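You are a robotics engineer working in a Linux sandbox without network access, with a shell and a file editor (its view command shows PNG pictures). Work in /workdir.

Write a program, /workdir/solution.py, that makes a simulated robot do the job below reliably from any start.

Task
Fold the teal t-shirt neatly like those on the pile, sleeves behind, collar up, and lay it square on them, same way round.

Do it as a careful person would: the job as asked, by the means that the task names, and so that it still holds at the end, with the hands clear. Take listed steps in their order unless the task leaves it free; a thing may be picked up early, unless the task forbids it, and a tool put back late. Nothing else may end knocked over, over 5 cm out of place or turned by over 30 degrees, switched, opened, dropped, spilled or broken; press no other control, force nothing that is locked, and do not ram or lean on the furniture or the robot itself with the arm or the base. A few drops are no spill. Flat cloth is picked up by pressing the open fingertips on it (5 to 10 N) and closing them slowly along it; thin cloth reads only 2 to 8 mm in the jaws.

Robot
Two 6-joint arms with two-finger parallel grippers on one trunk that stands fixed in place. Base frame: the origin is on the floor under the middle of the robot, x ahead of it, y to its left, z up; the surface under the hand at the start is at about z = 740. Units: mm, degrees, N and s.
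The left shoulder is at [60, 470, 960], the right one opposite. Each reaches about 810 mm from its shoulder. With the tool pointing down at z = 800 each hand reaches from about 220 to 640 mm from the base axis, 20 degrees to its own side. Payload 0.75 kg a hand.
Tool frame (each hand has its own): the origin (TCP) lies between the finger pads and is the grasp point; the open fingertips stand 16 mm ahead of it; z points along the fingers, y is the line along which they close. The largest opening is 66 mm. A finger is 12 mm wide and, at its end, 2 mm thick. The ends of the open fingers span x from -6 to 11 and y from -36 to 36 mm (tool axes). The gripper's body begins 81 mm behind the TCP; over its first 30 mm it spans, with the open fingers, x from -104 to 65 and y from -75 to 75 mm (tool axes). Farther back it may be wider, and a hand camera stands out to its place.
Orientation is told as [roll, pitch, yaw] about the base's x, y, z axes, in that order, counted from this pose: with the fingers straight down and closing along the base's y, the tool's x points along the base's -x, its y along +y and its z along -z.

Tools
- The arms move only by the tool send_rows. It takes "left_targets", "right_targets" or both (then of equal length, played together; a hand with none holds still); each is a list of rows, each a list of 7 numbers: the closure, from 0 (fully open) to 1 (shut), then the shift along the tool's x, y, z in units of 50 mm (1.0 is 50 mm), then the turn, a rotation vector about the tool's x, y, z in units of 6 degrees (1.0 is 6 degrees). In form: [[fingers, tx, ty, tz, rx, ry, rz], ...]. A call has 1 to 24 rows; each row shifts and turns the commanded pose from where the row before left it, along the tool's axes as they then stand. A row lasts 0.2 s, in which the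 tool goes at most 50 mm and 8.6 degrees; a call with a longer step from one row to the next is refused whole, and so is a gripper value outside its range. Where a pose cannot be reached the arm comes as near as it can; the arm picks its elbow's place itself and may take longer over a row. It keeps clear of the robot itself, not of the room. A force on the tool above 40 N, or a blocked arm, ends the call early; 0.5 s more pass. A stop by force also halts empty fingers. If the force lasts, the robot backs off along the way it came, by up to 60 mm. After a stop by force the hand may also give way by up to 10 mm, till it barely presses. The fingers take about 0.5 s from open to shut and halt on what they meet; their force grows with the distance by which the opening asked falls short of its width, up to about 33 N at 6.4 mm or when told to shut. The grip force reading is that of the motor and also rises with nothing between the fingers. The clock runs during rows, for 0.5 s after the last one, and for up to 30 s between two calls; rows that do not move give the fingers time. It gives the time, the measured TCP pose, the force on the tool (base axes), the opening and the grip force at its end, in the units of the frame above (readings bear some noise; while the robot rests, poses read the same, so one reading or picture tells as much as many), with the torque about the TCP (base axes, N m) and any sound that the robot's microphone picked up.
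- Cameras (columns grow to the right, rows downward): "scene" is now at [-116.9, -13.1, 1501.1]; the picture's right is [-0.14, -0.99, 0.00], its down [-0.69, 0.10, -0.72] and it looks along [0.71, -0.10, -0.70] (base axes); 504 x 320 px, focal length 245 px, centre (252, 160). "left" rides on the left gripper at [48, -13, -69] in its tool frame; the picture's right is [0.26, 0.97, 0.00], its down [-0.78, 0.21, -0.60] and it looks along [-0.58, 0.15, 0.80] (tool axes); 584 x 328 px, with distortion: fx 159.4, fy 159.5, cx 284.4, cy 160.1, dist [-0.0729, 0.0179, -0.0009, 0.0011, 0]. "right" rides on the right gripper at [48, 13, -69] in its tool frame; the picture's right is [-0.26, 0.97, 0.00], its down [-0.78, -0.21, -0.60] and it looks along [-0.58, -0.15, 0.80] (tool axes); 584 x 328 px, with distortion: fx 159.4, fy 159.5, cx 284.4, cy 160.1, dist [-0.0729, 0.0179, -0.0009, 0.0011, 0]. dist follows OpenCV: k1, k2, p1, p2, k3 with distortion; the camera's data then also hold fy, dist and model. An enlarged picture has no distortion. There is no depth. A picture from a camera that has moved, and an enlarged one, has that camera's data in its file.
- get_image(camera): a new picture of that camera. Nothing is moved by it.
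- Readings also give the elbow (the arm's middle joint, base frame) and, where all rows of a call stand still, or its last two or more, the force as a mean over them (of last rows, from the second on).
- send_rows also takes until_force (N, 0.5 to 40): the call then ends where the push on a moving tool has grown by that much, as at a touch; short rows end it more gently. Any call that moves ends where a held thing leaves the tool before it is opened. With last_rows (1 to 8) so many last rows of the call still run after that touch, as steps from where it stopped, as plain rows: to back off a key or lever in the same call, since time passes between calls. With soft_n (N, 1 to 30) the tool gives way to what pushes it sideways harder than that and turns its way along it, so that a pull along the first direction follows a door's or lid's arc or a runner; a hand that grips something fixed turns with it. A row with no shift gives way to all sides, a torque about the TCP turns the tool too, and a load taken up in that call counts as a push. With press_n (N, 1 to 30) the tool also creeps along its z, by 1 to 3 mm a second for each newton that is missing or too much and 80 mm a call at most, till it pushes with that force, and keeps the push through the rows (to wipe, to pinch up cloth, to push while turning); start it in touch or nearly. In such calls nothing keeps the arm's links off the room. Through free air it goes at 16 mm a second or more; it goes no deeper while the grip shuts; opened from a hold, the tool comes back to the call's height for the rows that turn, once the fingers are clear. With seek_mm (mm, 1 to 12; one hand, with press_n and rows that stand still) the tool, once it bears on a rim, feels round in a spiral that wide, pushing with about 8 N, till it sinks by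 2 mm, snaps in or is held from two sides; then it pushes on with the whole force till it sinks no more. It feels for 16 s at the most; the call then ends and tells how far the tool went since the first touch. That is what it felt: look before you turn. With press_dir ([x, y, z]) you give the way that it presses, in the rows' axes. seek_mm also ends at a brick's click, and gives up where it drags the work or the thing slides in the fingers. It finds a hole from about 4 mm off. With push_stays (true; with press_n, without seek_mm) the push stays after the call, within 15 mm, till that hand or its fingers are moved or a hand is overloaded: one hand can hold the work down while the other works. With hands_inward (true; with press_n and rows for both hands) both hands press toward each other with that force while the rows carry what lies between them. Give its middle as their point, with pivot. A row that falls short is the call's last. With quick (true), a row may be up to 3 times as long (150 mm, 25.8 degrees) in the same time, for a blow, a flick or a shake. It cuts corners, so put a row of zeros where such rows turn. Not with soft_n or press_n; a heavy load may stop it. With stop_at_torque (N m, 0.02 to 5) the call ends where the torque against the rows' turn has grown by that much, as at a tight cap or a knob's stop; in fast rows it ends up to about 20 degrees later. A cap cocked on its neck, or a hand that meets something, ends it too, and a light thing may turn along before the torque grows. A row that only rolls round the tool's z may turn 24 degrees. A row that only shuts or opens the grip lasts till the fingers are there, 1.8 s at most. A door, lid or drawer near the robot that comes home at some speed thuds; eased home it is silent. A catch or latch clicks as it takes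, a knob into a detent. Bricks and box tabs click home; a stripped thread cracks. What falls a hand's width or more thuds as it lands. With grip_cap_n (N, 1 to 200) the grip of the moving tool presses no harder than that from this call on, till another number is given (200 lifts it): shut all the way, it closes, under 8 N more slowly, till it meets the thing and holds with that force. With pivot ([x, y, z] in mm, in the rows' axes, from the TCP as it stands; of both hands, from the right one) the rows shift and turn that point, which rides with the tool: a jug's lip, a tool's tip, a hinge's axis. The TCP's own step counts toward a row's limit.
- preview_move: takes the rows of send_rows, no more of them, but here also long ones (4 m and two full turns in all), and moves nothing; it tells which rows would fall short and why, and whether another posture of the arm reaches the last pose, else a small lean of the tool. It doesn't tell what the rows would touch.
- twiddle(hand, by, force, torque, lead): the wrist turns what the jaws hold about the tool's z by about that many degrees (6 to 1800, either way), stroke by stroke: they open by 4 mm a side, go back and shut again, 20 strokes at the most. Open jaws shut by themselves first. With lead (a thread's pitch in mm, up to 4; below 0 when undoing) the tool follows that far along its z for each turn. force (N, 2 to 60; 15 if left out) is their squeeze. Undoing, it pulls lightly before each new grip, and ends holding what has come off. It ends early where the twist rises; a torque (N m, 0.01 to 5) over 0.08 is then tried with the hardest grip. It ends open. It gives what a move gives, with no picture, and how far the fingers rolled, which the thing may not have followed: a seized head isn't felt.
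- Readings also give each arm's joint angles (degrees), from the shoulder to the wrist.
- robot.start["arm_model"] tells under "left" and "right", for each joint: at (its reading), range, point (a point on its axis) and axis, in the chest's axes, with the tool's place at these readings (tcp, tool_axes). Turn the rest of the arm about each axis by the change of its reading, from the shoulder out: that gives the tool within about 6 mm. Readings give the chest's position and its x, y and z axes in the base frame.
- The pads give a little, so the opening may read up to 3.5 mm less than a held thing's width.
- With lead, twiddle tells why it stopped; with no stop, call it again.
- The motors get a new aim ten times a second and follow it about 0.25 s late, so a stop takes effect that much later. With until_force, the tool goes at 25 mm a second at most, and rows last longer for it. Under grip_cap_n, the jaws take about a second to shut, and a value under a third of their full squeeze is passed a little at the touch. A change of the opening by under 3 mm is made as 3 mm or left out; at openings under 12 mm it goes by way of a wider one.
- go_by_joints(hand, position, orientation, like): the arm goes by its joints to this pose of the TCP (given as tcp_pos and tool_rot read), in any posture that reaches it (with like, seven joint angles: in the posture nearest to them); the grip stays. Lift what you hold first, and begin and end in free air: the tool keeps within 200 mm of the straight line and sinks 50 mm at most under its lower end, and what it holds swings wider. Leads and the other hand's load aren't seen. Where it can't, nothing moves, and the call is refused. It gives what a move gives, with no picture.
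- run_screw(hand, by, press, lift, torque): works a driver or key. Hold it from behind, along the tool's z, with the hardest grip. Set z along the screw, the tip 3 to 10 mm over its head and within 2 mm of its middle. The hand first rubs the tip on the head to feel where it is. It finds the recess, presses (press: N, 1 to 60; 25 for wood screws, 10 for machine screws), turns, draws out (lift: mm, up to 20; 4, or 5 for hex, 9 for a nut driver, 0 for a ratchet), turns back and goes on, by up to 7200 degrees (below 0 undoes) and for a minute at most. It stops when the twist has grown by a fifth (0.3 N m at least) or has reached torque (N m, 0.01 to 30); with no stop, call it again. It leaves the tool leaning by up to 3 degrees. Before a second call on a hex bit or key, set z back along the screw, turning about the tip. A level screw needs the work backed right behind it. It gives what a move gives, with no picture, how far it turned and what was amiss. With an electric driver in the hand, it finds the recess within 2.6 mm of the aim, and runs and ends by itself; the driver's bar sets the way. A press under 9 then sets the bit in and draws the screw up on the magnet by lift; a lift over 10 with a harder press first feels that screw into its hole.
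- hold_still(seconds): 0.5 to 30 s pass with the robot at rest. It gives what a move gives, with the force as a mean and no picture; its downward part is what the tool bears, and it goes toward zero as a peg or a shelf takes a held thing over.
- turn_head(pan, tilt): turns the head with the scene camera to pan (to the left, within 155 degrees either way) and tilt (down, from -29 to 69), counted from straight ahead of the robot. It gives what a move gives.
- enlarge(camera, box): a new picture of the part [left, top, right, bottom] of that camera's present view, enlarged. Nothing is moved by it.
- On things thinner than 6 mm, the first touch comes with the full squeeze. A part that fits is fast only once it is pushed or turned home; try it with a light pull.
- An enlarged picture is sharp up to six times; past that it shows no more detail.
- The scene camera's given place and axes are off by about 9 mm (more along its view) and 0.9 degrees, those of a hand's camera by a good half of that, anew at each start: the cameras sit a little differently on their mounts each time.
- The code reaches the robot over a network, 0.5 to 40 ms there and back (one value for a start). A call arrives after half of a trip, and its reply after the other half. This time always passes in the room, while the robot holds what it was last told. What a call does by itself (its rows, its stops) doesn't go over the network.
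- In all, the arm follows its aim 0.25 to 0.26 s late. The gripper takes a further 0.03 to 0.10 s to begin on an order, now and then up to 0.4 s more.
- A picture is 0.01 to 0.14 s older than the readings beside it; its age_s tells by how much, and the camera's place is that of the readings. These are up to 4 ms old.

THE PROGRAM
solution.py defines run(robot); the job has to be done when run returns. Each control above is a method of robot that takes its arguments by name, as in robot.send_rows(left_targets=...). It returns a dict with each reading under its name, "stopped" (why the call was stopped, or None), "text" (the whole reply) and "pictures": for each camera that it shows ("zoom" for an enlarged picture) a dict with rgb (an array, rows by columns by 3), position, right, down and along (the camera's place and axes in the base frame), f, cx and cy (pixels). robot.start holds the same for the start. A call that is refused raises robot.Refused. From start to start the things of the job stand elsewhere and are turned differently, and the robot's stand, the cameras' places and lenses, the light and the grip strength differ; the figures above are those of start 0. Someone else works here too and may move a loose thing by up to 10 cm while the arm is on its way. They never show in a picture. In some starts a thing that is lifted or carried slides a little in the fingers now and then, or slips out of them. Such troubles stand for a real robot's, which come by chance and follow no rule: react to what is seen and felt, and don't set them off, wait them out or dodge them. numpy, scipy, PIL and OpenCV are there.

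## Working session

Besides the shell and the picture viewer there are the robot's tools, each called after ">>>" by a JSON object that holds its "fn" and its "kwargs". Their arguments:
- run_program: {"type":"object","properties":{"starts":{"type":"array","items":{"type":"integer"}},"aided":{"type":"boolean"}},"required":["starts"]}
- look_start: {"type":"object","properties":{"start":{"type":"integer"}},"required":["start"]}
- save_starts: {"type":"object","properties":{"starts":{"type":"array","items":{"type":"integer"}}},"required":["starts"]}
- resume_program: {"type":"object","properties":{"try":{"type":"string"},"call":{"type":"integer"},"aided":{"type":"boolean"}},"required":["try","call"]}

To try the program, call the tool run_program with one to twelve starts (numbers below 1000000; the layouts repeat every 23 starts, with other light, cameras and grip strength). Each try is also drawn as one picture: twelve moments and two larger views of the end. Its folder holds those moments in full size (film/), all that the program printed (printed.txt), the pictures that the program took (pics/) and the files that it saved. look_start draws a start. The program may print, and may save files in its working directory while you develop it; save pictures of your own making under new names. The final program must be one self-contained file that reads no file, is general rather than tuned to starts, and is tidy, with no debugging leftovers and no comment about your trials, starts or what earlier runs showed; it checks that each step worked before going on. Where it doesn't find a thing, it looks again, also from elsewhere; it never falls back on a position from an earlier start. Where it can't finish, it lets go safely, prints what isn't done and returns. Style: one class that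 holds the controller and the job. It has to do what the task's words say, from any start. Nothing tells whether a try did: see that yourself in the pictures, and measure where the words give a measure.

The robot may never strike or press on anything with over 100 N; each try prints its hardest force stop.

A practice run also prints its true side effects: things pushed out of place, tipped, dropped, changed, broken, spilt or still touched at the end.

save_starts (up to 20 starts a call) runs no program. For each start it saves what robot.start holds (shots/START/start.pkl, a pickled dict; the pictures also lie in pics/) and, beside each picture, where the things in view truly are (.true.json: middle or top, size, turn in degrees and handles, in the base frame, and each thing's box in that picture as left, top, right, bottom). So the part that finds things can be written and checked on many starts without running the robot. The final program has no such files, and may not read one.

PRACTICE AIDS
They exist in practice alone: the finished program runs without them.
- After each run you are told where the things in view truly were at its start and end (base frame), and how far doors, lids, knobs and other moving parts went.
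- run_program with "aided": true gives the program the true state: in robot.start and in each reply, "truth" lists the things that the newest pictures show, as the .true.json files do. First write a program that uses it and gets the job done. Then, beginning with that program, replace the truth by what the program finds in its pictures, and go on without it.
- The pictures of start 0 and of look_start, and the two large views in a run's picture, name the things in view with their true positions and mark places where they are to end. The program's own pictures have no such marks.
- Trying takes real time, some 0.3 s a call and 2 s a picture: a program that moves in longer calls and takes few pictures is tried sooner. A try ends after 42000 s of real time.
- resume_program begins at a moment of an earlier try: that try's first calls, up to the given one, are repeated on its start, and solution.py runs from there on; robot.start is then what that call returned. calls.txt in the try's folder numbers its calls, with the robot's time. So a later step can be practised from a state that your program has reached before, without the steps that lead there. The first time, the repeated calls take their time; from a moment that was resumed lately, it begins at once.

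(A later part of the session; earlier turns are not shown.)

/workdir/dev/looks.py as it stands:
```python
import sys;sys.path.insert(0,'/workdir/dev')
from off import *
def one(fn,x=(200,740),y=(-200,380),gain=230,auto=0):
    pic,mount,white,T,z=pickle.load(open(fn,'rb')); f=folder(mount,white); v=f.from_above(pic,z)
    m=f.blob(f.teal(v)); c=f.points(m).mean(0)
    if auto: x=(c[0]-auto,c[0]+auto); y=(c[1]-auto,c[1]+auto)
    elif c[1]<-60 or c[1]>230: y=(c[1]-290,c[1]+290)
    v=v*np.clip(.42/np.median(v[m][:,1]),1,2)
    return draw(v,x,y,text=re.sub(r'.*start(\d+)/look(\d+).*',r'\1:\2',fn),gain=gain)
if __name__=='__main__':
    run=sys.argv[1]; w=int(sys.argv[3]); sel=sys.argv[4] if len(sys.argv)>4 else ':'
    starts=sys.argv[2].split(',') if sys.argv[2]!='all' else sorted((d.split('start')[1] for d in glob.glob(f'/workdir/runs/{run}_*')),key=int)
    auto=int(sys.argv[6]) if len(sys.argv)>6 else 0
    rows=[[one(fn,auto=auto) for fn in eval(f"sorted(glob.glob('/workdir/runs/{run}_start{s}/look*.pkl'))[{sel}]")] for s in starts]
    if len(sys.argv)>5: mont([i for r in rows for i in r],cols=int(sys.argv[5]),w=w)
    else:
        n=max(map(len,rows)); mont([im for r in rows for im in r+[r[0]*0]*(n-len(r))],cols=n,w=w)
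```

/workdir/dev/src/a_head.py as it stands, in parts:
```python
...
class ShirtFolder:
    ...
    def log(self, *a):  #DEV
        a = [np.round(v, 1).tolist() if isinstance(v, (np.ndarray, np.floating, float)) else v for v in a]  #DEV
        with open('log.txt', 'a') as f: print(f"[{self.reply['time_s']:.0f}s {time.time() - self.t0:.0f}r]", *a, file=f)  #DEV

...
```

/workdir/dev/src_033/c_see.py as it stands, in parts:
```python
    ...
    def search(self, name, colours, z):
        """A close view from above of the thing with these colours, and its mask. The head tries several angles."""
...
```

View /workdir/pics/b.png

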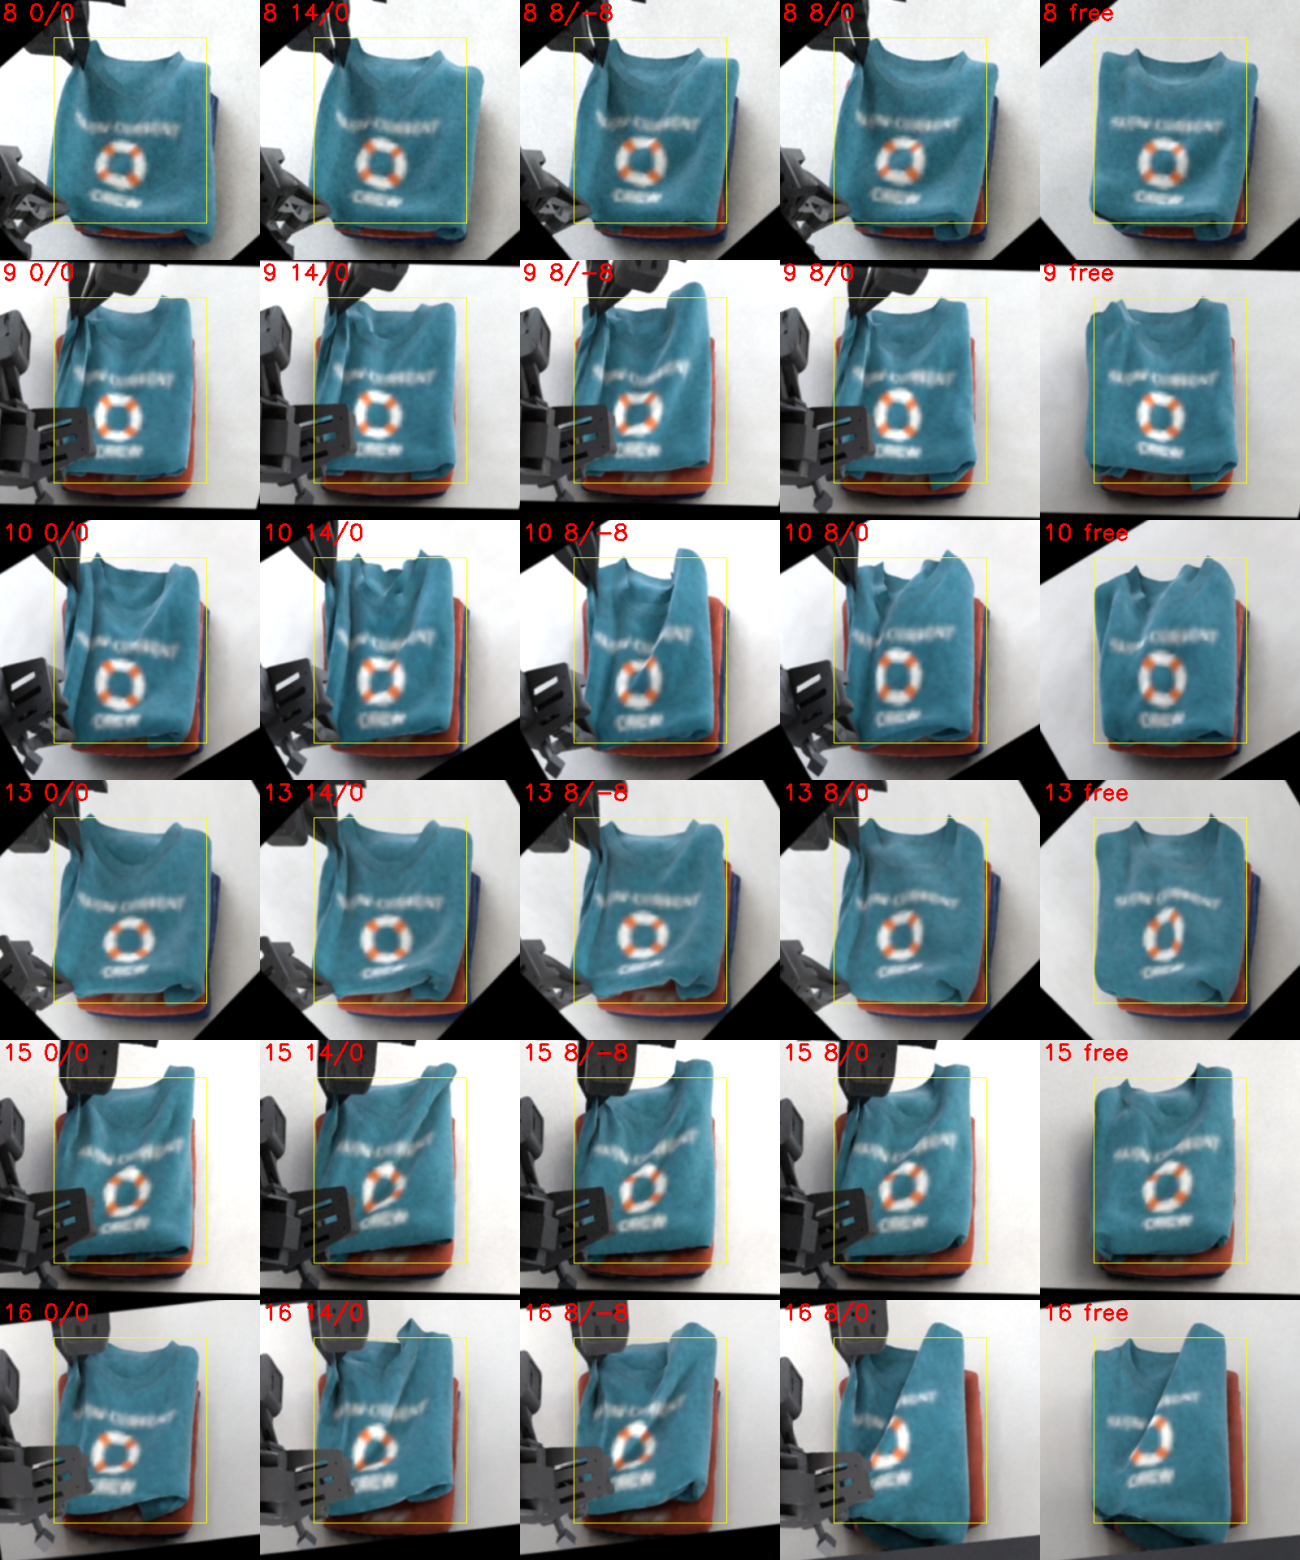

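View /workdir/pics/a.png

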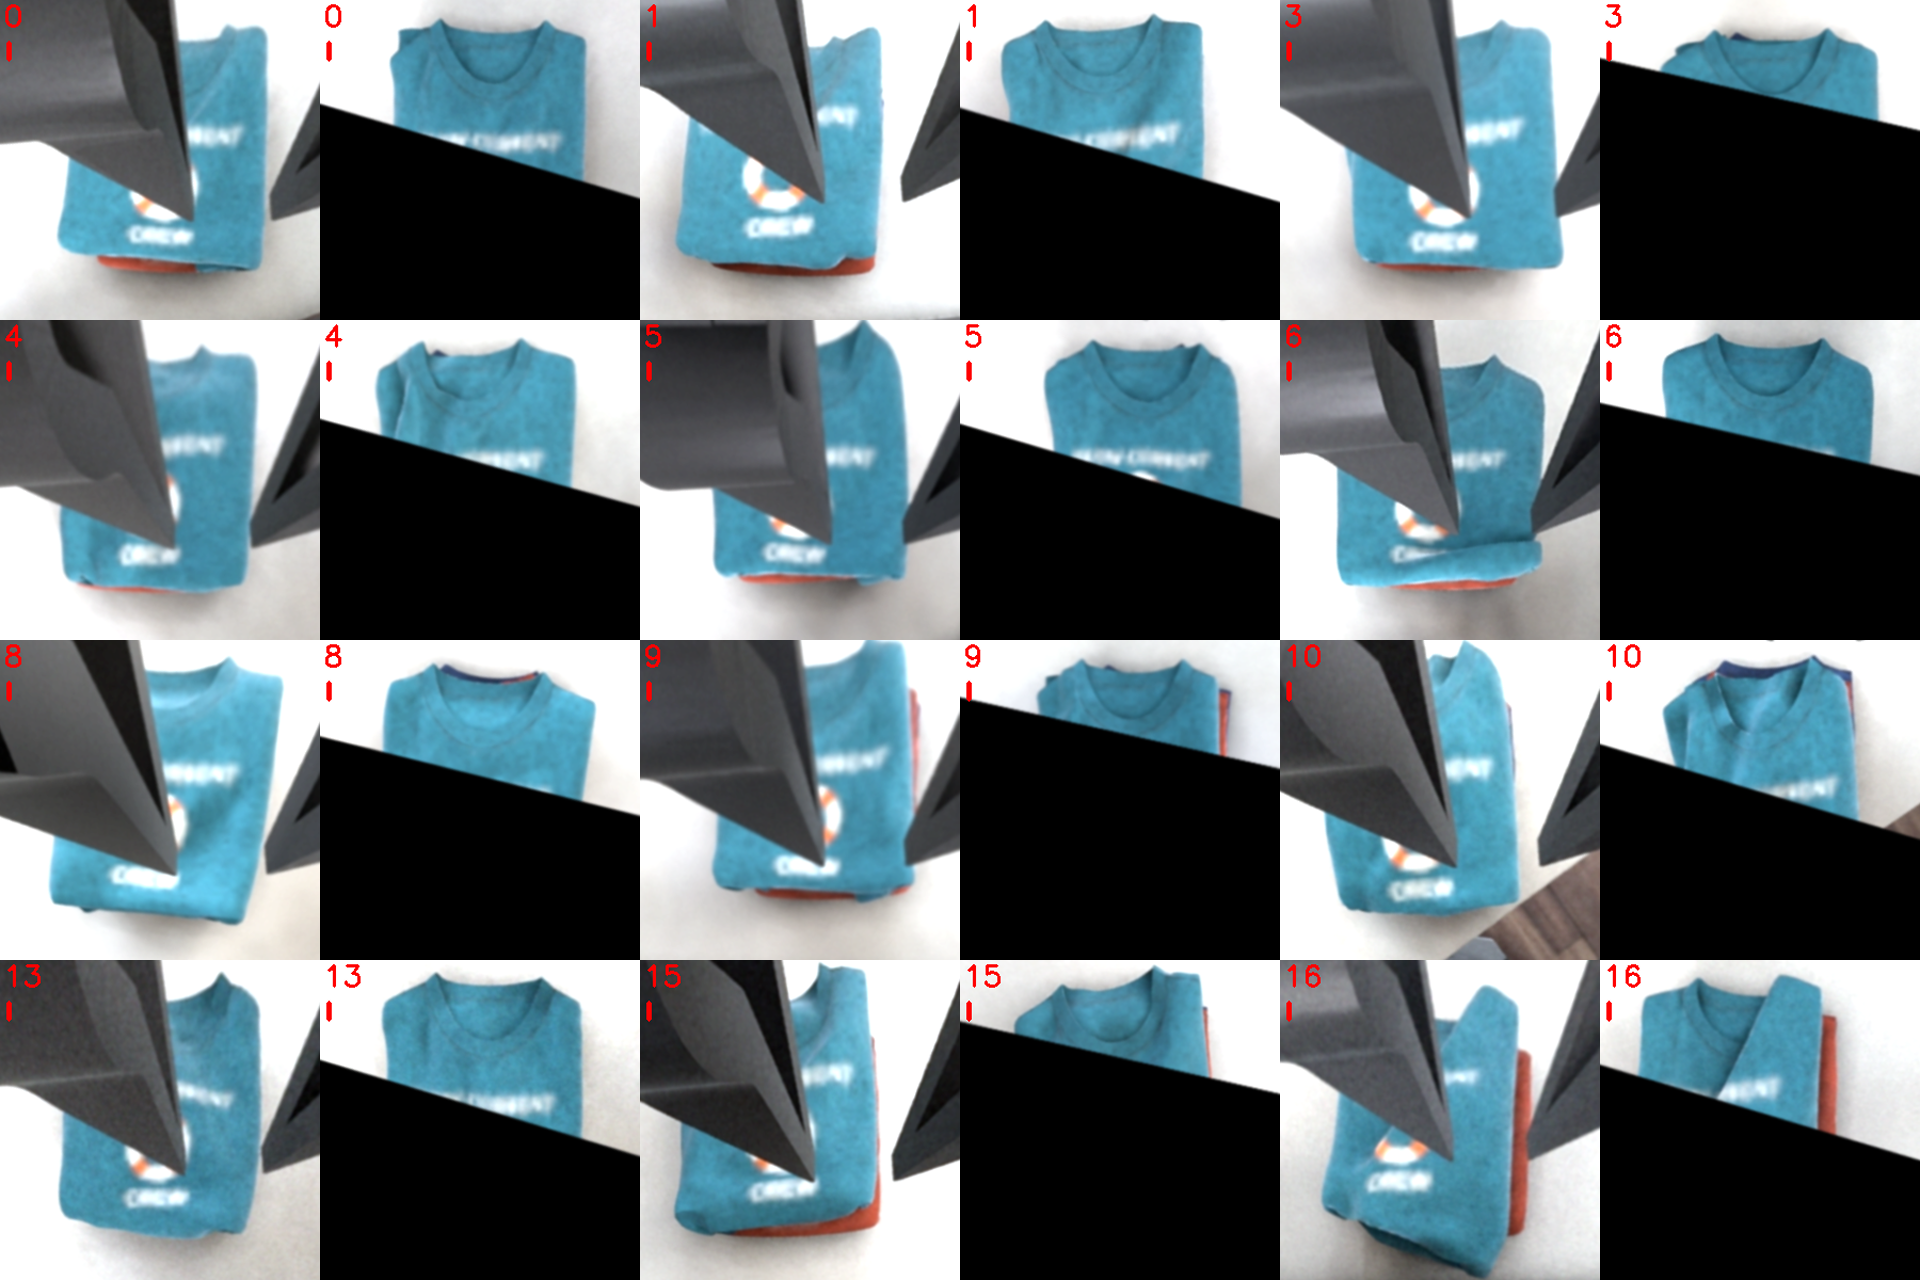

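```bash
cd /workdir && grep -n "\] push\|\] pile\|\] packet\|pressed\|faults" runs/035_start6/log.txt | sed -n '/push /,$p' | cut -c1-330 | sed 's/| l [^|]*|/|/' ; cat dev/pushes.py; ls runs/035_start6/film
```

```text
54:[105s 1470r] push [432.6, -487.8] [375.5, -261.9] 107.5 64.6 [457.2, -188.3] -25.4
56:[113s 1477r] pressed | r [442, -524, 743] err [-4, -2, 2] F [-4, -1, 8] w 65.1 g 0
57:[115s 1481r] pushing | r [400, -429, 747] err [-3, -7, 4] F [3, -1, -2] w 65.9 g 0
58:[117s 1485r] pushing | r [379, -355, 747] err [-3, -7, 0] F [2, -2, -2] w 65.9 g 0
59:[118s 1489r] pushing | r [373, -282, 746] err [-5, -8, -1] F [-1, -2, -1] w 65.9 g 0
60:[119s 1491r] pushing | r [379, -257, 747] err [-4, -8, 1] F [-2, -2, 1] w 65.9 g 0
61:[120s 1492r] pushing | r [380, -257, 747] err [-2, -7, 0] F [-1, -1, 2] w 65.9 g 0
62:[120s 1492r] pushed | r [380, -257, 747] err [-2, -7, 0] F [-1, -1, 2] w 65.9 g 0
63:[124s 1499r] pile [461.9, -192.4] -25.0 [220.4, 180.8] None None
67:[124s 1502r] pile [461.9, -192.3] -25.0 [220.4, 180.9] None None
70:[132s 1567r] pressed | r [477, 33, 745] err [0, -6, 2] F [-5, -5, 7] w 61.6 g 0
76:[146s 1954r] pile [462.1, -192.1] -25.2 [220.6, 180.8] {'centre': [465.0, -193.0, 771.0], 'yaw': -115.0} {'centre': [471.0, -197.0, 750.0], 'yaw': -118.0}
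84:[162s 2409r] packet [451.6, -190.9] -30.0 {'centre': [465.0, -193.0, 771.0], 'yaw': -115.0} {'centre': [471.0, -197.0, 750.0], 'yaw': -118.0}
93:[175s 2818r] packet [458.7, -191.2] -28.0 {'centre': [467.0, -192.0, 771.0], 'yaw': -117.0} {'centre': [472.0, -196.0, 750.0], 'yaw': -119.0}
102:[188s 3156r] packet [457.4, -193.2] -26.6 {'centre': [467.0, -192.0, 771.0], 'yaw': -117.0} {'centre': [472.0, -196.0, 750.0], 'yaw': -119.0}
111:[200s 3664r] packet [451.8, -194.1] -29.1 {'centre': [467.0, -192.0, 771.0], 'yaw': -117.0} {'centre': [472.0, -196.0, 750.0], 'yaw': -119.0}
114:[214s 3925r] packet [458.6, -194.3] -26.6 None None
115:[214s 3925r] faults [225.8, 201.2] edges [[0.2, -11.1], [-2.6, 0.9]] fill 85.5 out 11.9 wr 16.299999237060547 print 3695 [-17.0, 12.9] []
116:[221s 3935r] push [462.8, -93.0] [375.0, -302.6] 247.0 288.8 [443.3, -386.6] 18.8
118:[227s 3942r] pressed | r [478, -58, 745] err [-4, -4, 2] F [-6, -8, 5] w 65.9 g 0
119:[229s 3989r] pushing | r [424, -136, 752] err [-4, 5, 8] F [5, 8, 3] w 65.9 g 0
120:[231s 4050r] pushing | r [390, -207, 757] err [-7, 10, 5] F [2, 4, -1] w 65.9 g 0
121:[233s 4110r] pushing | r [379, -282, 764] err [-6, 11, 7] F [1, 2, -1] w 65.9 g 0
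122:[234s 4141r] pushing | r [377, -308, 765] err [-6, 10, 0] F [2, 2, -2] w 65.9 g 0
123:[235s 4163r] pushing | r [377, -308, 765] err [-6, 9, 0] F [1, 2, -2] w 65.9 g 0
124:[235s 4163r] pushed | r [377, -308, 765] err [-6, 9, 0] F [1, 2, -2] w 65.9 g 0
126:[240s 4193r] packet [469.0, -372.8] 35.5 {'centre': [467.0, -375.0, 771.0], 'yaw': -60.0} None
127:[240s 4193r] push [580.2, -334.1] [562.3, -359.6] 214.4 208.4 [439.0, -387.1] 28.4
129:[246s 4200r] pressed | r [612, -314, 744] err [-6, -4, 2] F [-9, -4, 5] w 65.9 g 0
130:[247s 4232r] pushing | r [562, -356, 747] err [-2, 2, 3] F [4, 0, 0] w 65.9 g 0
131:[248s 4255r] pushing | r [556, -359, 743] err [-4, 5, -4] F [4, 1, -1] w 65.9 g 0
132:[248s 4255r] pushed | r [556, -359, 743] err [-4, 5, -4] F [4, 1, -1] w 65.9 g 0
134:[253s 4265r] packet [427.7, -396.2] 34.4 {'centre': [425.0, -399.0, 771.0], 'yaw': -61.0} {'centre': [427.0, -353.0, 750.0], 'yaw': -80.0}
135:[253s 4265r] push [315.5, -424.9] [326.3, -410.1] 33.5 30.2 [448.6, -378.7] 30.2
137:[259s 4271r] pressed | r [283, -446, 745] err [-2, -3, 2] F [-3, -2, 12] w 65.9 g 0
138:[260s 4296r] pushing | r [324, -410, 748] err [-8, -5, 3] F [-1, 0, 2] w 65.9 g 0
139:[261s 4316r] pushing | r [329, -408, 748] err [-10, -5, 0] F [-2, -1, 1] w 65.9 g 0
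140:[261s 4316r] pushed | r [329, -408, 748] err [-10, -5, 0] F [-2, -1, 1] w 65.9 g 0
142:[265s 4344r] packet [453.2, -380.9] 36.2 {'centre': [451.0, -384.0, 771.0], 'yaw': -59.0} {'centre': [443.0, -345.0, 750.0], 'yaw': -75.0}
import re,ast,sys,glob,numpy as np
way=lambda a:np.array([np.cos(np.radians(a)),np.sin(np.radians(a))])
wrap=lambda a,p=360:(a+p/2)%p-p/2
for d in sorted(sum((glob.glob(f'/workdir/runs/{r}_*') for r in sys.argv[1:]),[])):
    L=open(d+'/log.txt').read().split('\n'); last=None; push=None
    for l in L:
        m=re.search(r'\] (pile|packet) (\[.*?\]) (\S+)',l)
        if m:
            now=(np.array(ast.literal_eval(m[2])),float(m[3]),m[1])
            if push and last[2]==now[2]:
                c0,c1,h0,h1=push; turn=wrap(now[1]-last[1],90); plan=h1-h0
                loc=lambda c,mid,h:np.array([(c-mid)@way(h),(c-mid)@way(h+90)])
                a=loc(c0,last[0],h0); b=loc(c1,now[0],h0+turn); e=loc(end,now[0],h0+turn)
                mid1=c1-a[0]*way(h1)-a[1]*way(h1+90); hm=(h0+h1)/2; mv=mid1-last[0]; got=now[0]-last[0]; ha=h0+turn/2
                print(d[14:],now[2],f'h {h0:.0f} len {mv@way(hm):.0f} drift {mv@way(hm+90)/(mv@way(hm)):.2f} turn {plan:.0f} off {a[1]:.0f} | got len {got@way(ha):.0f} drift {got@way(ha+90)/max(1,got@way(ha)):.2f} turn {turn:.0f} off {e[1]:.0f} depth {e[0]:.0f} err',np.round(now[0]-mid1))
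            last=now; push=None
        m=re.search(r'\] push (\[.*?\]) (\[.*?\]) (\S+) (\S+)',l)
        if m: push=(np.array(ast.literal_eval(m[1])),np.array(ast.literal_eval(m[2])),float(m[3]),float(m[4]))
        if '] pushed' in l: end=np.array(ast.literal_eval(re.search(r'\| r (\[.*?\])',l)[1]))[:2]
00_0s.png
01_16s.png
02_43s.png
03_55s.png
04_77s.png
05_103s.png
06_125s.png
07_146s.png
08_175s.png
09_200s.png
10_253s.png
11_265s.png
```

```bash
cd /workdir && python dev/looks.py 035 6,10,8,13 330 -4: 4 200
```

```text
(no output)
```

View /workdir/pics/a.png

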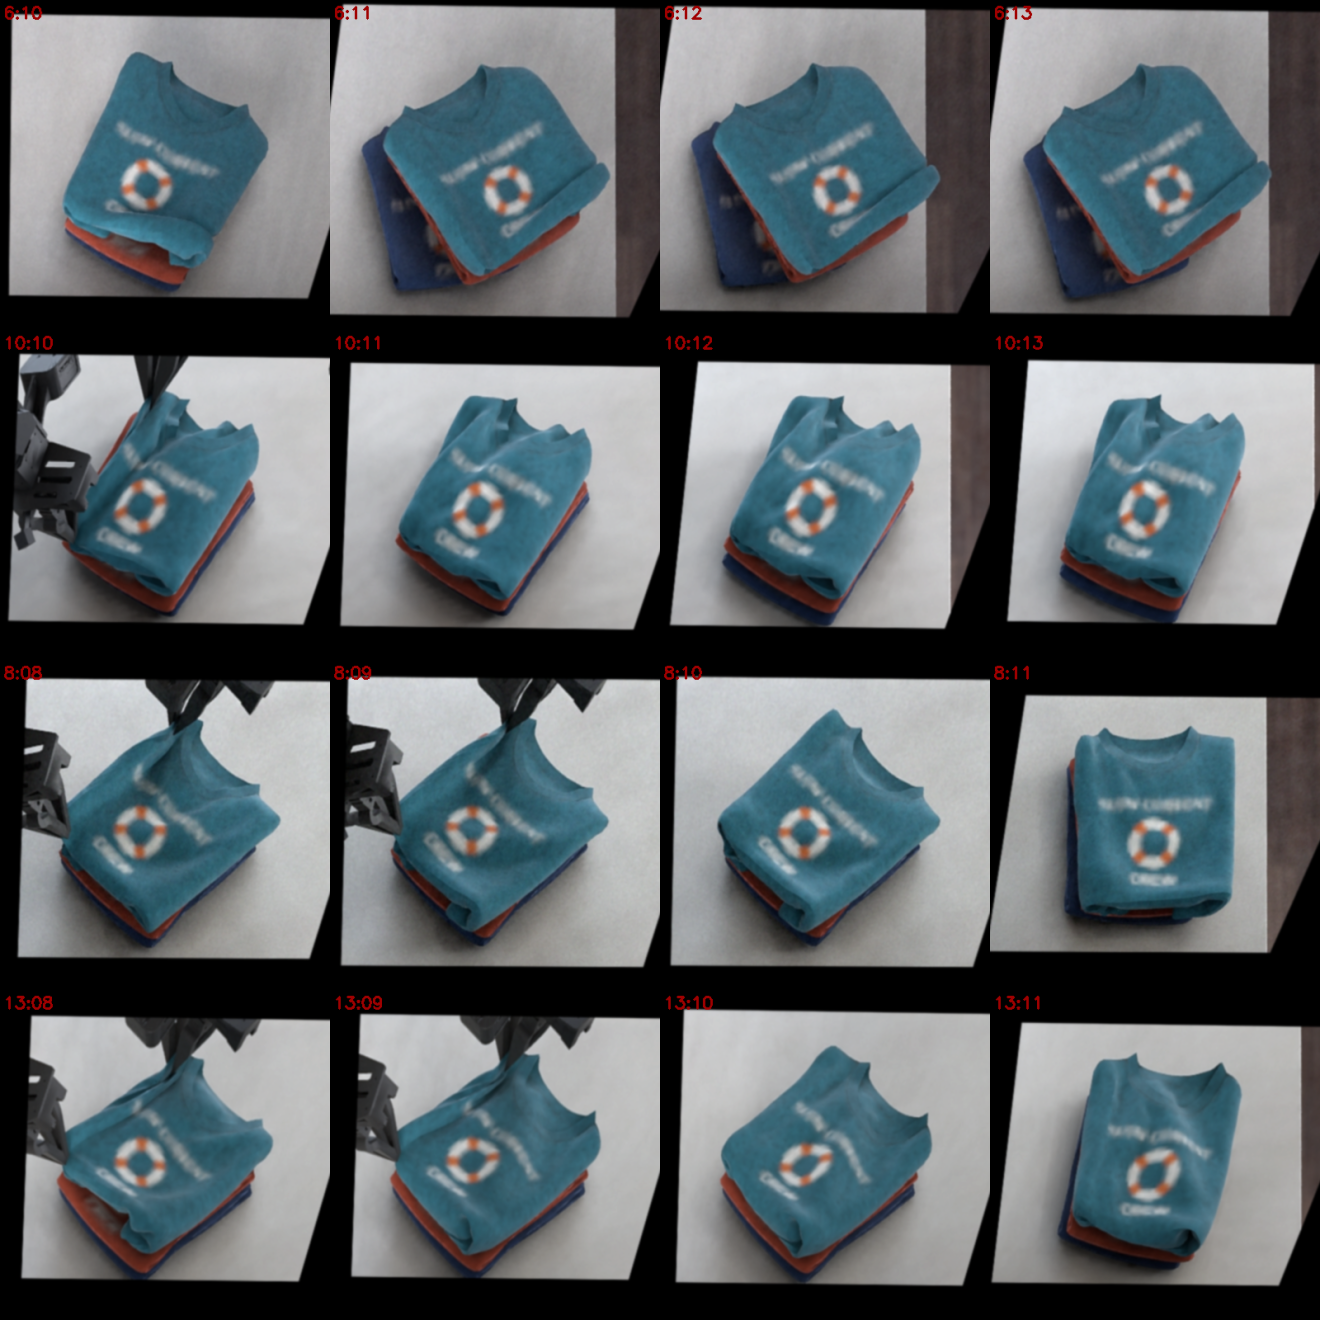

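```bash
cd /workdir && cat > dev/pz.py <<'E'
import re,ast,sys,glob,numpy as np
for d in sorted(sum((glob.glob(f'/workdir/runs/{r}_*') for r in sys.argv[1:]),[]),key=lambda d:(int(d.split('start')[1]),d)):
    L=open(d+'/log.txt').read().split('\n'); cur=None; full=False
    for l in L:
        if '] faults' in l: full=True
        m=re.search(r'\] push (\[.*?\]) (\[.*?\]) (\S+) (\S+)',l)
        if m: cur=[f"{d[14:]:12s} {'3' if full else '2'} h{float(m[3]):4.0f} {str(np.round(ast.literal_eval(m[1])).astype(int).tolist()):12s}"]; hd=np.radians(float(m[3]))
        elif cur and ('] pressed' in l or '] pushing' in l):
            p,e,F=[np.array(ast.literal_eval(v)) for v in re.findall(r'(\[[-\d, ]+\])',l[l.index('| r'):])]
            cur.append(f'{p[2]}({-(F[0]*np.cos(hd)+F[1]*np.sin(hd)):.0f},{F[2]})')
        elif cur and 'STOP' in l: cur.append('STOP')
        elif cur and '] pushed' in l: print(*cur); cur=None
E
python dev/pz.py 033 034 035
```

```text
033_start0   2 h  90 [307, -447]  744(4,12) 749(1,-2) 748(2,0) 747(2,2) 747(1,1)
033_start0   3 h 247 [391, -116]  742(-1,8) 744(5,2) 744(3,-1) 744(3,-2) 744(3,-1)
034_start0   2 h  90 [308, -447]  744(3,10) 749(1,-2) 748(1,0) 747(2,1) 747(2,0)
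035_start0   2 h  90 [309, -449]  743(4,13) 748(0,-1) 747(1,1) 747(3,1) 747(2,1)
035_start0   3 h 248 [387, -117]  743(-3,6) 745(5,-1) 746(4,-2) 748(4,-1) 748(4,-2)
033_start1   2 h  76 [295, -357]  749(-1,1) 754(6,8) 758(2,1) 758(1,2)
033_start1   3 h 261 [379, -105]  743(-1,8) 744(4,-1) 745(3,-1) 744(4,-2)
034_start1   2 h  77 [300, -359]  749(-0,2) STOP 747(-3,-1) 754(4,3) 755(3,3)
035_start1   2 h  77 [300, -359]  746(5,12) 756(1,0) 757(4,5) 757(4,4)
035_start1   3 h 263 [385, -102]  743(-7,5) 743(4,-2) 744(5,-1) 744(4,-2)
033_start3   2 h 111 [405, -370]  743(0,12) 747(1,-2) 745(2,-2) 745(0,-2)
033_start3   3 h 272 [361, -63]   746(-10,6) 746(5,-1) 748(4,-3) 748(4,-1)
034_start3   2 h 111 [405, -370]  743(0,11) 746(1,-2) 744(-0,-2) 744(0,-2)
035_start3   2 h 111 [405, -370]  743(0,11) 747(1,-2) 745(-0,-1) 745(0,-1)
035_start3   3 h 272 [361, -63]   745(-10,8) 745(5,-1) 747(3,-2) 747(2,-1)
033_start4   2 h  69 [372, -383]  744(6,14) 752(3,2) 748(3,1) 748(3,1)
033_start4   3 h 224 [550, -136]  744(-2,6) 743(4,0) 741(5,3) 741(1,0)
034_start4   2 h  69 [372, -382]  744(7,14) 751(2,1) 748(2,2) 748(3,1)
034_start4   2 h 223 [551, -137]  743(-3,7) 741(8,3) 749(8,4) 750(7,5)
035_start4   2 h  69 [372, -383]  744(6,14) 751(3,1) 748(2,1) 748(3,1)
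035_start4   3 h 224 [549, -136]  744(0,10) 742(1,-1) 741(5,2) 741(3,0)
033_start5   2 h  90 [325, -504]  742(3,12) 747(1,-2) 745(1,-1) 746(1,0) 745(2,2) 745(0,1)
033_start5   3 h 234 [455, -140]  741(-5,6) 745(6,0) 745(4,0) 745(4,-3) 746(3,-1) 746(3,-2)
034_start5   2 h  90 [325, -504]  742(4,15) 748(2,-2) 745(1,-2) 748(3,4) 750(2,1) 750(3,1)
035_start5   2 h  90 [325, -504]  742(3,14) 748(1,-2) 745(1,-2) 748(2,0) 747(2,0) 747(2,2)
035_start5   3 h 235 [458, -144]  741(-3,7) 745(3,0) 745(4,1) 745(3,-1) 745(3,-2) 745(3,-1)
033_start6   2 h 108 [444, -485]  743(2,6) 746(3,-2) 745(3,-3) 743(0,-2) 745(1,1) 744(0,1)
033_start6   3 h 257 [439, -77]   746(-5,4) 743(6,1) 743(4,-1) 744(4,-2) 744(2,-2) 744(2,-3)
034_start6   2 h 108 [432, -488]  743(1,10) 748(2,-2) 747(2,-2) 746(0,0) 747(1,2) 747(0,1)
035_start6   2 h 108 [433, -488]  743(-0,8) 747(2,-2) 747(3,-2) 746(2,-1) 747(1,1) 747(1,2)
035_start6   3 h 247 [463, -93]   745(-10,5) 752(9,3) 757(4,-1) 764(2,-1) 765(3,-2) 765(2,-2)
035_start6   3 h 214 [580, -334]  744(-10,5) 747(3,0) 743(4,-1)
035_start6   3 h  34 [316, -425]  745(4,12) 748(1,2) 748(2,1)
033_start8   2 h  79 [378, -467]  741(3,9) 745(1,-2) 746(1,1) 743(1,1) 743(3,2)
033_start8   3 h 234 [529, -133]  744(-5,5) 750(0,1) 745(5,2) 745(3,0) 745(3,1)
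034_start8   2 h  78 [378, -466]  742(2,9) 745(2,-2) 747(1,2) 745(2,2) 745(2,2)
034_start8   2 h 238 [542, -122]  747(1,10) 744(4,-1) 745(6,3) 746(3,1) 746(3,1) 746(4,-1)
035_start8   2 h  79 [373, -465]  742(3,8) 744(1,-2) 743(2,0) 743(1,2) 743(4,4) 743(3,3)
035_start8   3 h 230 [532, -121]  743(2,7) 746(-2,0) 745(5,1) 745(4,2) 745(3,2)
033_start9   2 h  97 [389, -338]  738(3,10) 739(-1,-1) 741(2,1) 741(2,2)
033_start9   3 h 271 [380, -56]   742(-6,5) 747(5,1) 748(3,2) 748(3,1)
034_start9   2 h  98 [389, -337]  738(5,12) 740(1,-2) 742(1,1) 742(3,1)
035_start9   2 h  98 [390, -337]  738(5,13) 740(0,-1) 741(1,1) 741(2,1)
035_start9   3 h 272 [378, -54]   742(-3,5) 748(4,1) 748(3,2) 748(4,2)
034_start10  2 h 166 [635, -358]  747(1,8) 753(4,3) 755(4,2) 755(3,1)
035_start10  2 h 165 [634, -359]  747(-2,8) 747(7,2) 751(5,2) 751(5,0)
035_start10  3 h -31 [319, -178]  743(1,8) 744(1,-1) 745(-0,0) 745(3,1) 745(3,2)
035_start10  3 h  64 [520, -424]  743(4,8) 747(3,2) 747(3,1)
033_start13  2 h  63 [383, -416]  743(5,13) 750(1,0) 748(3,1) 746(3,1) 746(2,1)
033_start13  2 h 133 [598, -326]  746(-7,6) 742(3,2) 742(4,0)
033_start13  3 h 227 [520, -112]  743(-4,7) 749(1,1) 742(5,1) 742(4,1) 742(4,1)
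034_start13  2 h  65 [382, -419]  743(4,12) 747(0,0) 747(3,1) 746(3,1) 746(3,1)
034_start13  2 h 236 [544, -111]  747(2,9) 751(-6,2) 749(4,-2) 743(6,-2) 746(-3,0)
034_start13  2 h 174 [590, -371]  744(-9,4) 743(5,-1) 742(6,-2)
035_start13  2 h  64 [382, -419]  743(6,11) 748(1,0) 748(3,2) 747(3,0) 747(3,0)
035_start13  2 h 132 [595, -331]  746(-7,6) 746(3,0) 742(4,-2)
035_start13  3 h 225 [518, -112]  743(-6,6) 741(7,0) 742(4,1) 743(4,0) 742(5,2)
033_start15  2 h 119 [423, -380]  745(1,6) 749(1,-1) 747(1,-2) 746(0,-2) 746(1,-2)
033_start15  3 h 273 [339, -53]   743(-1,6) 744(5,-3) 746(4,-3) 746(4,-1) 745(3,-2)
035_start15  2 h 119 [427, -381]  745(2,7) 748(1,-2) 746(0,-2) 745(0,-1) 745(1,1)
035_start15  3 h 273 [339, -51]   743(-0,7) 742(6,-2) 744(4,-2) 746(4,-2) 745(3,-1)
033_start16  2 h 118 [395, -424]  745(2,6) 748(3,-2) 747(2,-3) 748(-0,-2) 748(1,-2)
033_start16  3 h 278 [296, -70]   741(1,2) 741(4,-1) 743(4,-2) 744(4,-1) 744(3,-2)
033_start16  3 h 214 [492, -236]  742(-2,6) 741(5,4) 742(6,3)
034_start16  2 h 117 [394, -423]  745(2,6) 749(2,-1) 749(2,-2) 746(1,1) 747(1,-1)
035_start16  2 h 117 [394, -424]  745(-0,5) 748(2,-2) 747(1,-1) 747(2,-1) 749(-0,0)
035_start16  2 h  94 [289, -252]  745(3,8) 752(2,1) 752(2,1)
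035_start16  3 h 266 [313, -20]   744(-11,7) 740(4,0) 741(4,-2) 742(3,-1) 742(2,-2) 742(3,-2)
```

```bash
cd /workdir; ls; ls dev dev/src dev/src_033; cat dev/build.sh; wc -l dev/src/*; cat dev/src/a_head.py
```

```text
__pycache__
dev
pics
runs
shots
solution.py
start0
dev:
bias.py
build.sh
c1.py
cal32.py
cal32b.py
decide.py
e1.py
e10.py
e11.py
e2.py
e3.py
e4.py
e5.py
e6.py
e7.py
e8.py
e9.py
feas.py
fin.py
flap.py
flow.py
h.py
hang.py
held.py
hrect.py
inhold.py
lays.py
lib.py
looks.py
m1.py
mock.py
mock2.py
mont.py
neat.py
off.py
ortho.py
plan.py
pushes.py
pz.py
rel.py
rev.py
sdat.py
seq.py
show.sh
src
src_025
src_026
src_027
src_030
src_031
src_033
strip.py
sum.py
t32.py
tang.py
tests.py
tfin.py
top.py
vis.py
x.sh
x1.py
xdat.py

dev/src:
a_head.py
b_move.py
c_see.py
d_pile.py
e_shirt.py
f_hold.py
g_job.py

dev/src_033:
a_head.py
b_move.py
c_see.py
d_pile.py
e_shirt.py
f_hold.py
g_job.py
cd /workdir; cat dev/src/[a-r]_*.py > solution.py; python3 -m py_compile solution.py && wc -l solution.py
  151 dev/src/a_head.py
   67 dev/src/b_move.py
  144 dev/src/c_see.py
  126 dev/src/d_pile.py
  105 dev/src/e_shirt.py
  135 dev/src/f_hold.py
  240 dev/src/g_job.py
  968 total
"""Folds the teal t-shirt and lays it on the pile of folded shirts.

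Lengths are in mm and angles in degrees, in the base frame. A hand's place is that of its
fingertips. Left and right of the shirt are as seen with its front up and its collar far.
"""
import itertools
import re
from contextlib import suppress
from types import SimpleNamespace
import time  #DEV

import cv2
import numpy as np
from scipy.ndimage import map_coordinates
from scipy.optimize import least_squares
from scipy.spatial.transform import Rotation

HANDS = ('left', 'right')
SIDE = {'left': 1., 'right': -1.}
SHOULDER = {'left': np.array([60., 470., 960.]), 'right': np.array([60., -470., 960.])}
PARK = {'left': np.array([300., 640., 1034.]), 'right': np.array([300., -640., 1034.])}
DOWN = np.diag([-1., 1., -1.])      # tool axes with the fingers straight down
TIP = 16.                           # from the TCP to the fingertips
WRIST = 216.                        # from the wrist to the fingertips
ARM = 606.                          # from the shoulder to the wrist, stretched out
JAWS = 66.
GRIPPER = np.array(list(itertools.product((-104., 65.), (-75., 75.), (-97., -130.))))    # its body, from the fingertips
TABLE = 740.
NEAREST = 232.                      # fingertips stay this far ahead, clear of the robot's deck
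HEAD_POSES = ((0., 50.), (-25., 55.), (25., 55.), (0., 62.))
MAP_ORIGIN = np.array([140., -620.])    # views from above: row = x, column = y, 1 mm a pixel
MAP_SHAPE = (760, 1240)
PILE_HEIGHT = 42.
PILE_SIZE = np.array([229., 189.])
PILE_GYRATION = 105.
STAND_OFF = 38.                     # from where a pushing hand comes down to where it meets the pile
PACKET_LEVEL = TABLE + PILE_HEIGHT + 18     # where the folded shirt is widest when it lies on the pile
BODY = 156.                         # half the width of the shirt's body
FOLD = 90.                          # from the shirt's centre line to each side fold
HEM = -293.                         # along the shirt, from the middle of its print
CREASE = -73.                       # where the hands lift the shirt to halve it
HALVED = -86.                       # where the rounded edge of that fold then lies
COLLAR = 133.
SHOULDER_LINE = ((0, 40, 52, 132, 160), (COLLAR - 13, COLLAR - 8, COLLAR, COLLAR - 33, COLLAR - 42))
# The hands' way over the pile: how far left of its middle and how high. Going right, the hanging shirt is drawn
# over the pile's edge, which smooths it and tucks its right side under; coming back lays its front on top.
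LAY = (((215, 205, 1), (120, 140, 1)), ((20, 145, 1),), ((-113, 190, 1), (-113, 140, .3)),
       ((-60, 124, -1.5), (15, 56, -.8), (32, 42, -.3), (76, 22, .2)))
LIFT = ((45, 150, 0), (75, 300, 0))
STEPS = 30                          # looks and moves for one fold, at most
ATTEMPTS = 3
STEPS, ATTEMPTS = 7, 1  #DEV


def run(robot):
    ShirtFolder(robot).run()


class ShirtFolder:
    def __init__(self, robot):
        self.robot = robot
        self.reply = robot.start
        self.aim = {h: self.measured(h) for h in HANDS}
        self.opening = {h: JAWS for h in HANDS}
        self.yaw = {}                   # of each holding hand, from the line between the hands
        self.misses = 0
        self.ends = []                  # where the shirt was last let go, the newer tip first
        self.head = None
        self.overview = None
        self.mount = np.zeros(6)
        self.white = np.ones(3)
        self.table = np.ones(MAP_SHAPE, bool)
        self.near = NEAREST
        self.pile = None                # its middle and the azimuth of its collar
        self.home = None                # the same before it was first pushed
        self.t0 = time.time(); self.truth = []; self.shots = 0  #DEV

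    def log(self, *a):  #DEV
        a = [np.round(v, 1).tolist() if isinstance(v, (np.ndarray, np.floating, float)) else v for v in a]  #DEV
        with open('log.txt', 'a') as f: print(f"[{self.reply['time_s']:.0f}s {time.time() - self.t0:.0f}r]", *a, file=f)  #DEV

    def say(self, tag):  #DEV
        self.log(tag, *[f"| {h[0]} {np.round(self.measured(h)[0]).astype(int).tolist()} err {np.round(self.measured(h)[0] - self.aim[h][0]).astype(int).tolist()} F {np.round(self.reply[h + '_contact_force']).astype(int).tolist()} w {self.reply[h + '_grip_width']} g {self.reply[h + '_gripper_force']:.0f}" for h in HANDS])  #DEV

    def true(self, name):  #DEV
        return next(({k: np.array(v).tolist() for k, v in t.items() if k in ('centre', 'yaw', 'own_corners', 'neck', 'lies_open', 'top_z', 'corners')} for t in self.truth if name in t['name']), None)  #DEV

    def inspect(self):  #DEV
        import pickle; middle, azimuth = self.pile; shots = []  #DEV
        for along in (-108, 108):  #DEV
            eye = np.r_[middle + along * self.way(azimuth) - 15 * self.way(azimuth + 90), 1040]; place, axes = eye - [0, 0, 85], self.tool(azimuth, -12)  #DEV
            for _ in range(3): axes = self.pose('right', place, self.tool(azimuth, -12))[1]; place = eye - axes @ [48, 13, -85]  #DEV
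            self.move({'right': (place, axes)}); shots.append(self.robot.enlarge(camera='right', box=[130, 0, 440, 260])['pictures']['zoom'])  #DEV
        pickle.dump((shots, self.pile), open('top.pkl', 'wb')); self.park(['right'])  #DEV

    def sketch(self, tag, view, points=(), lines=()):  #DEV
        im = np.clip(view * 215, 0, 255).astype(np.uint8)[:, :, ::-1].copy()  #DEV
        px = lambda p: tuple(int(v) for v in (np.asarray(p)[:2] - MAP_ORIGIN)[::-1])  #DEV
        for l in lines: cv2.polylines(im, [np.array([px(p) for p in l])], True, (0, 255, 255), 1)  #DEV
        for p in points: cv2.circle(im, px(p), 5, (0, 0, 255), -1)  #DEV
        self.shots += 1; cv2.imwrite(f'v{self.shots:02d}_{tag}.jpg', im[::-1, ::-1])  #DEV

    # ---------------------------------------------------------------- geometry

    @staticmethod
    def way(azimuth):
        return np.array([np.cos(np.radians(azimuth)), np.sin(np.radians(azimuth))])

    @staticmethod
    def azimuth(vector):
        return float(np.degrees(np.arctan2(vector[1], vector[0])))

    @staticmethod
    def wrap(angle, period=360.):
        return (angle + period / 2) % period - period / 2

    def frame(self, azimuth):
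        """Rows: the given direction and the one to its left."""
        return np.array([self.way(azimuth), self.way(azimuth + 90)])

    def tilt(self, toward, angle):
        """The turn that makes fingers which point down point toward an azimuth."""
        return Rotation.from_rotvec(np.array([*self.way(toward - 90), 0]) * np.radians(angle)).as_matrix()

    def tool(self, yaw, lean=0.):
        """Tool axes for jaws that close level and across the azimuth yaw."""
        return self.tilt(yaw, lean) @ Rotation.from_euler('z', yaw, degrees=True).as_matrix() @ DOWN

    @staticmethod
    def strain(hand, place, fingers):
        """How far the arm is past its limits with the fingers pointing these ways; below 0 it is at ease."""
        wrist = place - WRIST * fingers - SHOULDER[hand]
        level, length = np.linalg.norm(wrist[..., :2], axis=-1), np.linalg.norm(wrist, axis=-1)
        rise, elbow = np.degrees([np.arctan2(wrist[..., 2], level), np.arccos(np.minimum(1, length / ARM))])
        dip = np.degrees(np.arctan2(-fingers[..., 2], (fingers[..., :2] * wrist[..., :2]).sum(-1) / level))
        bend = dip + rise - elbow
        return np.max([length - ARM + 18, 4 * (12.5 - rise - elbow), 2 * (14 - bend), 2 * (bend - 120)], 0)

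    def gap(self, poses):
        """The room between the two grippers' bodies."""
        left, right = (place + GRIPPER @ axes.T for place, axes in (poses[h] for h in HANDS))
        ways = self.way(np.arange(0, 360, 5))
        return ((left[:, :2] @ ways).min(0) - (right[:, :2] @ ways).max(0)).max()

    def pose(self, hand, place, axes):
        """The asked pose, with the tool tilted from or toward the shoulder as far as the arm needs."""
        place, angles = np.array(place, float), np.arange(-45, 88)
        tilts = self.tilt(self.azimuth(place - SHOULDER[hand]), angles[:, None]) @ axes
        strain = np.maximum(self.strain(hand, place, tilts[..., 2]), 1000 * (tilts[:, 2, 2] + .05))
        return place, tilts[np.argmin(100 * strain.clip(0) + np.abs(angles))]
```

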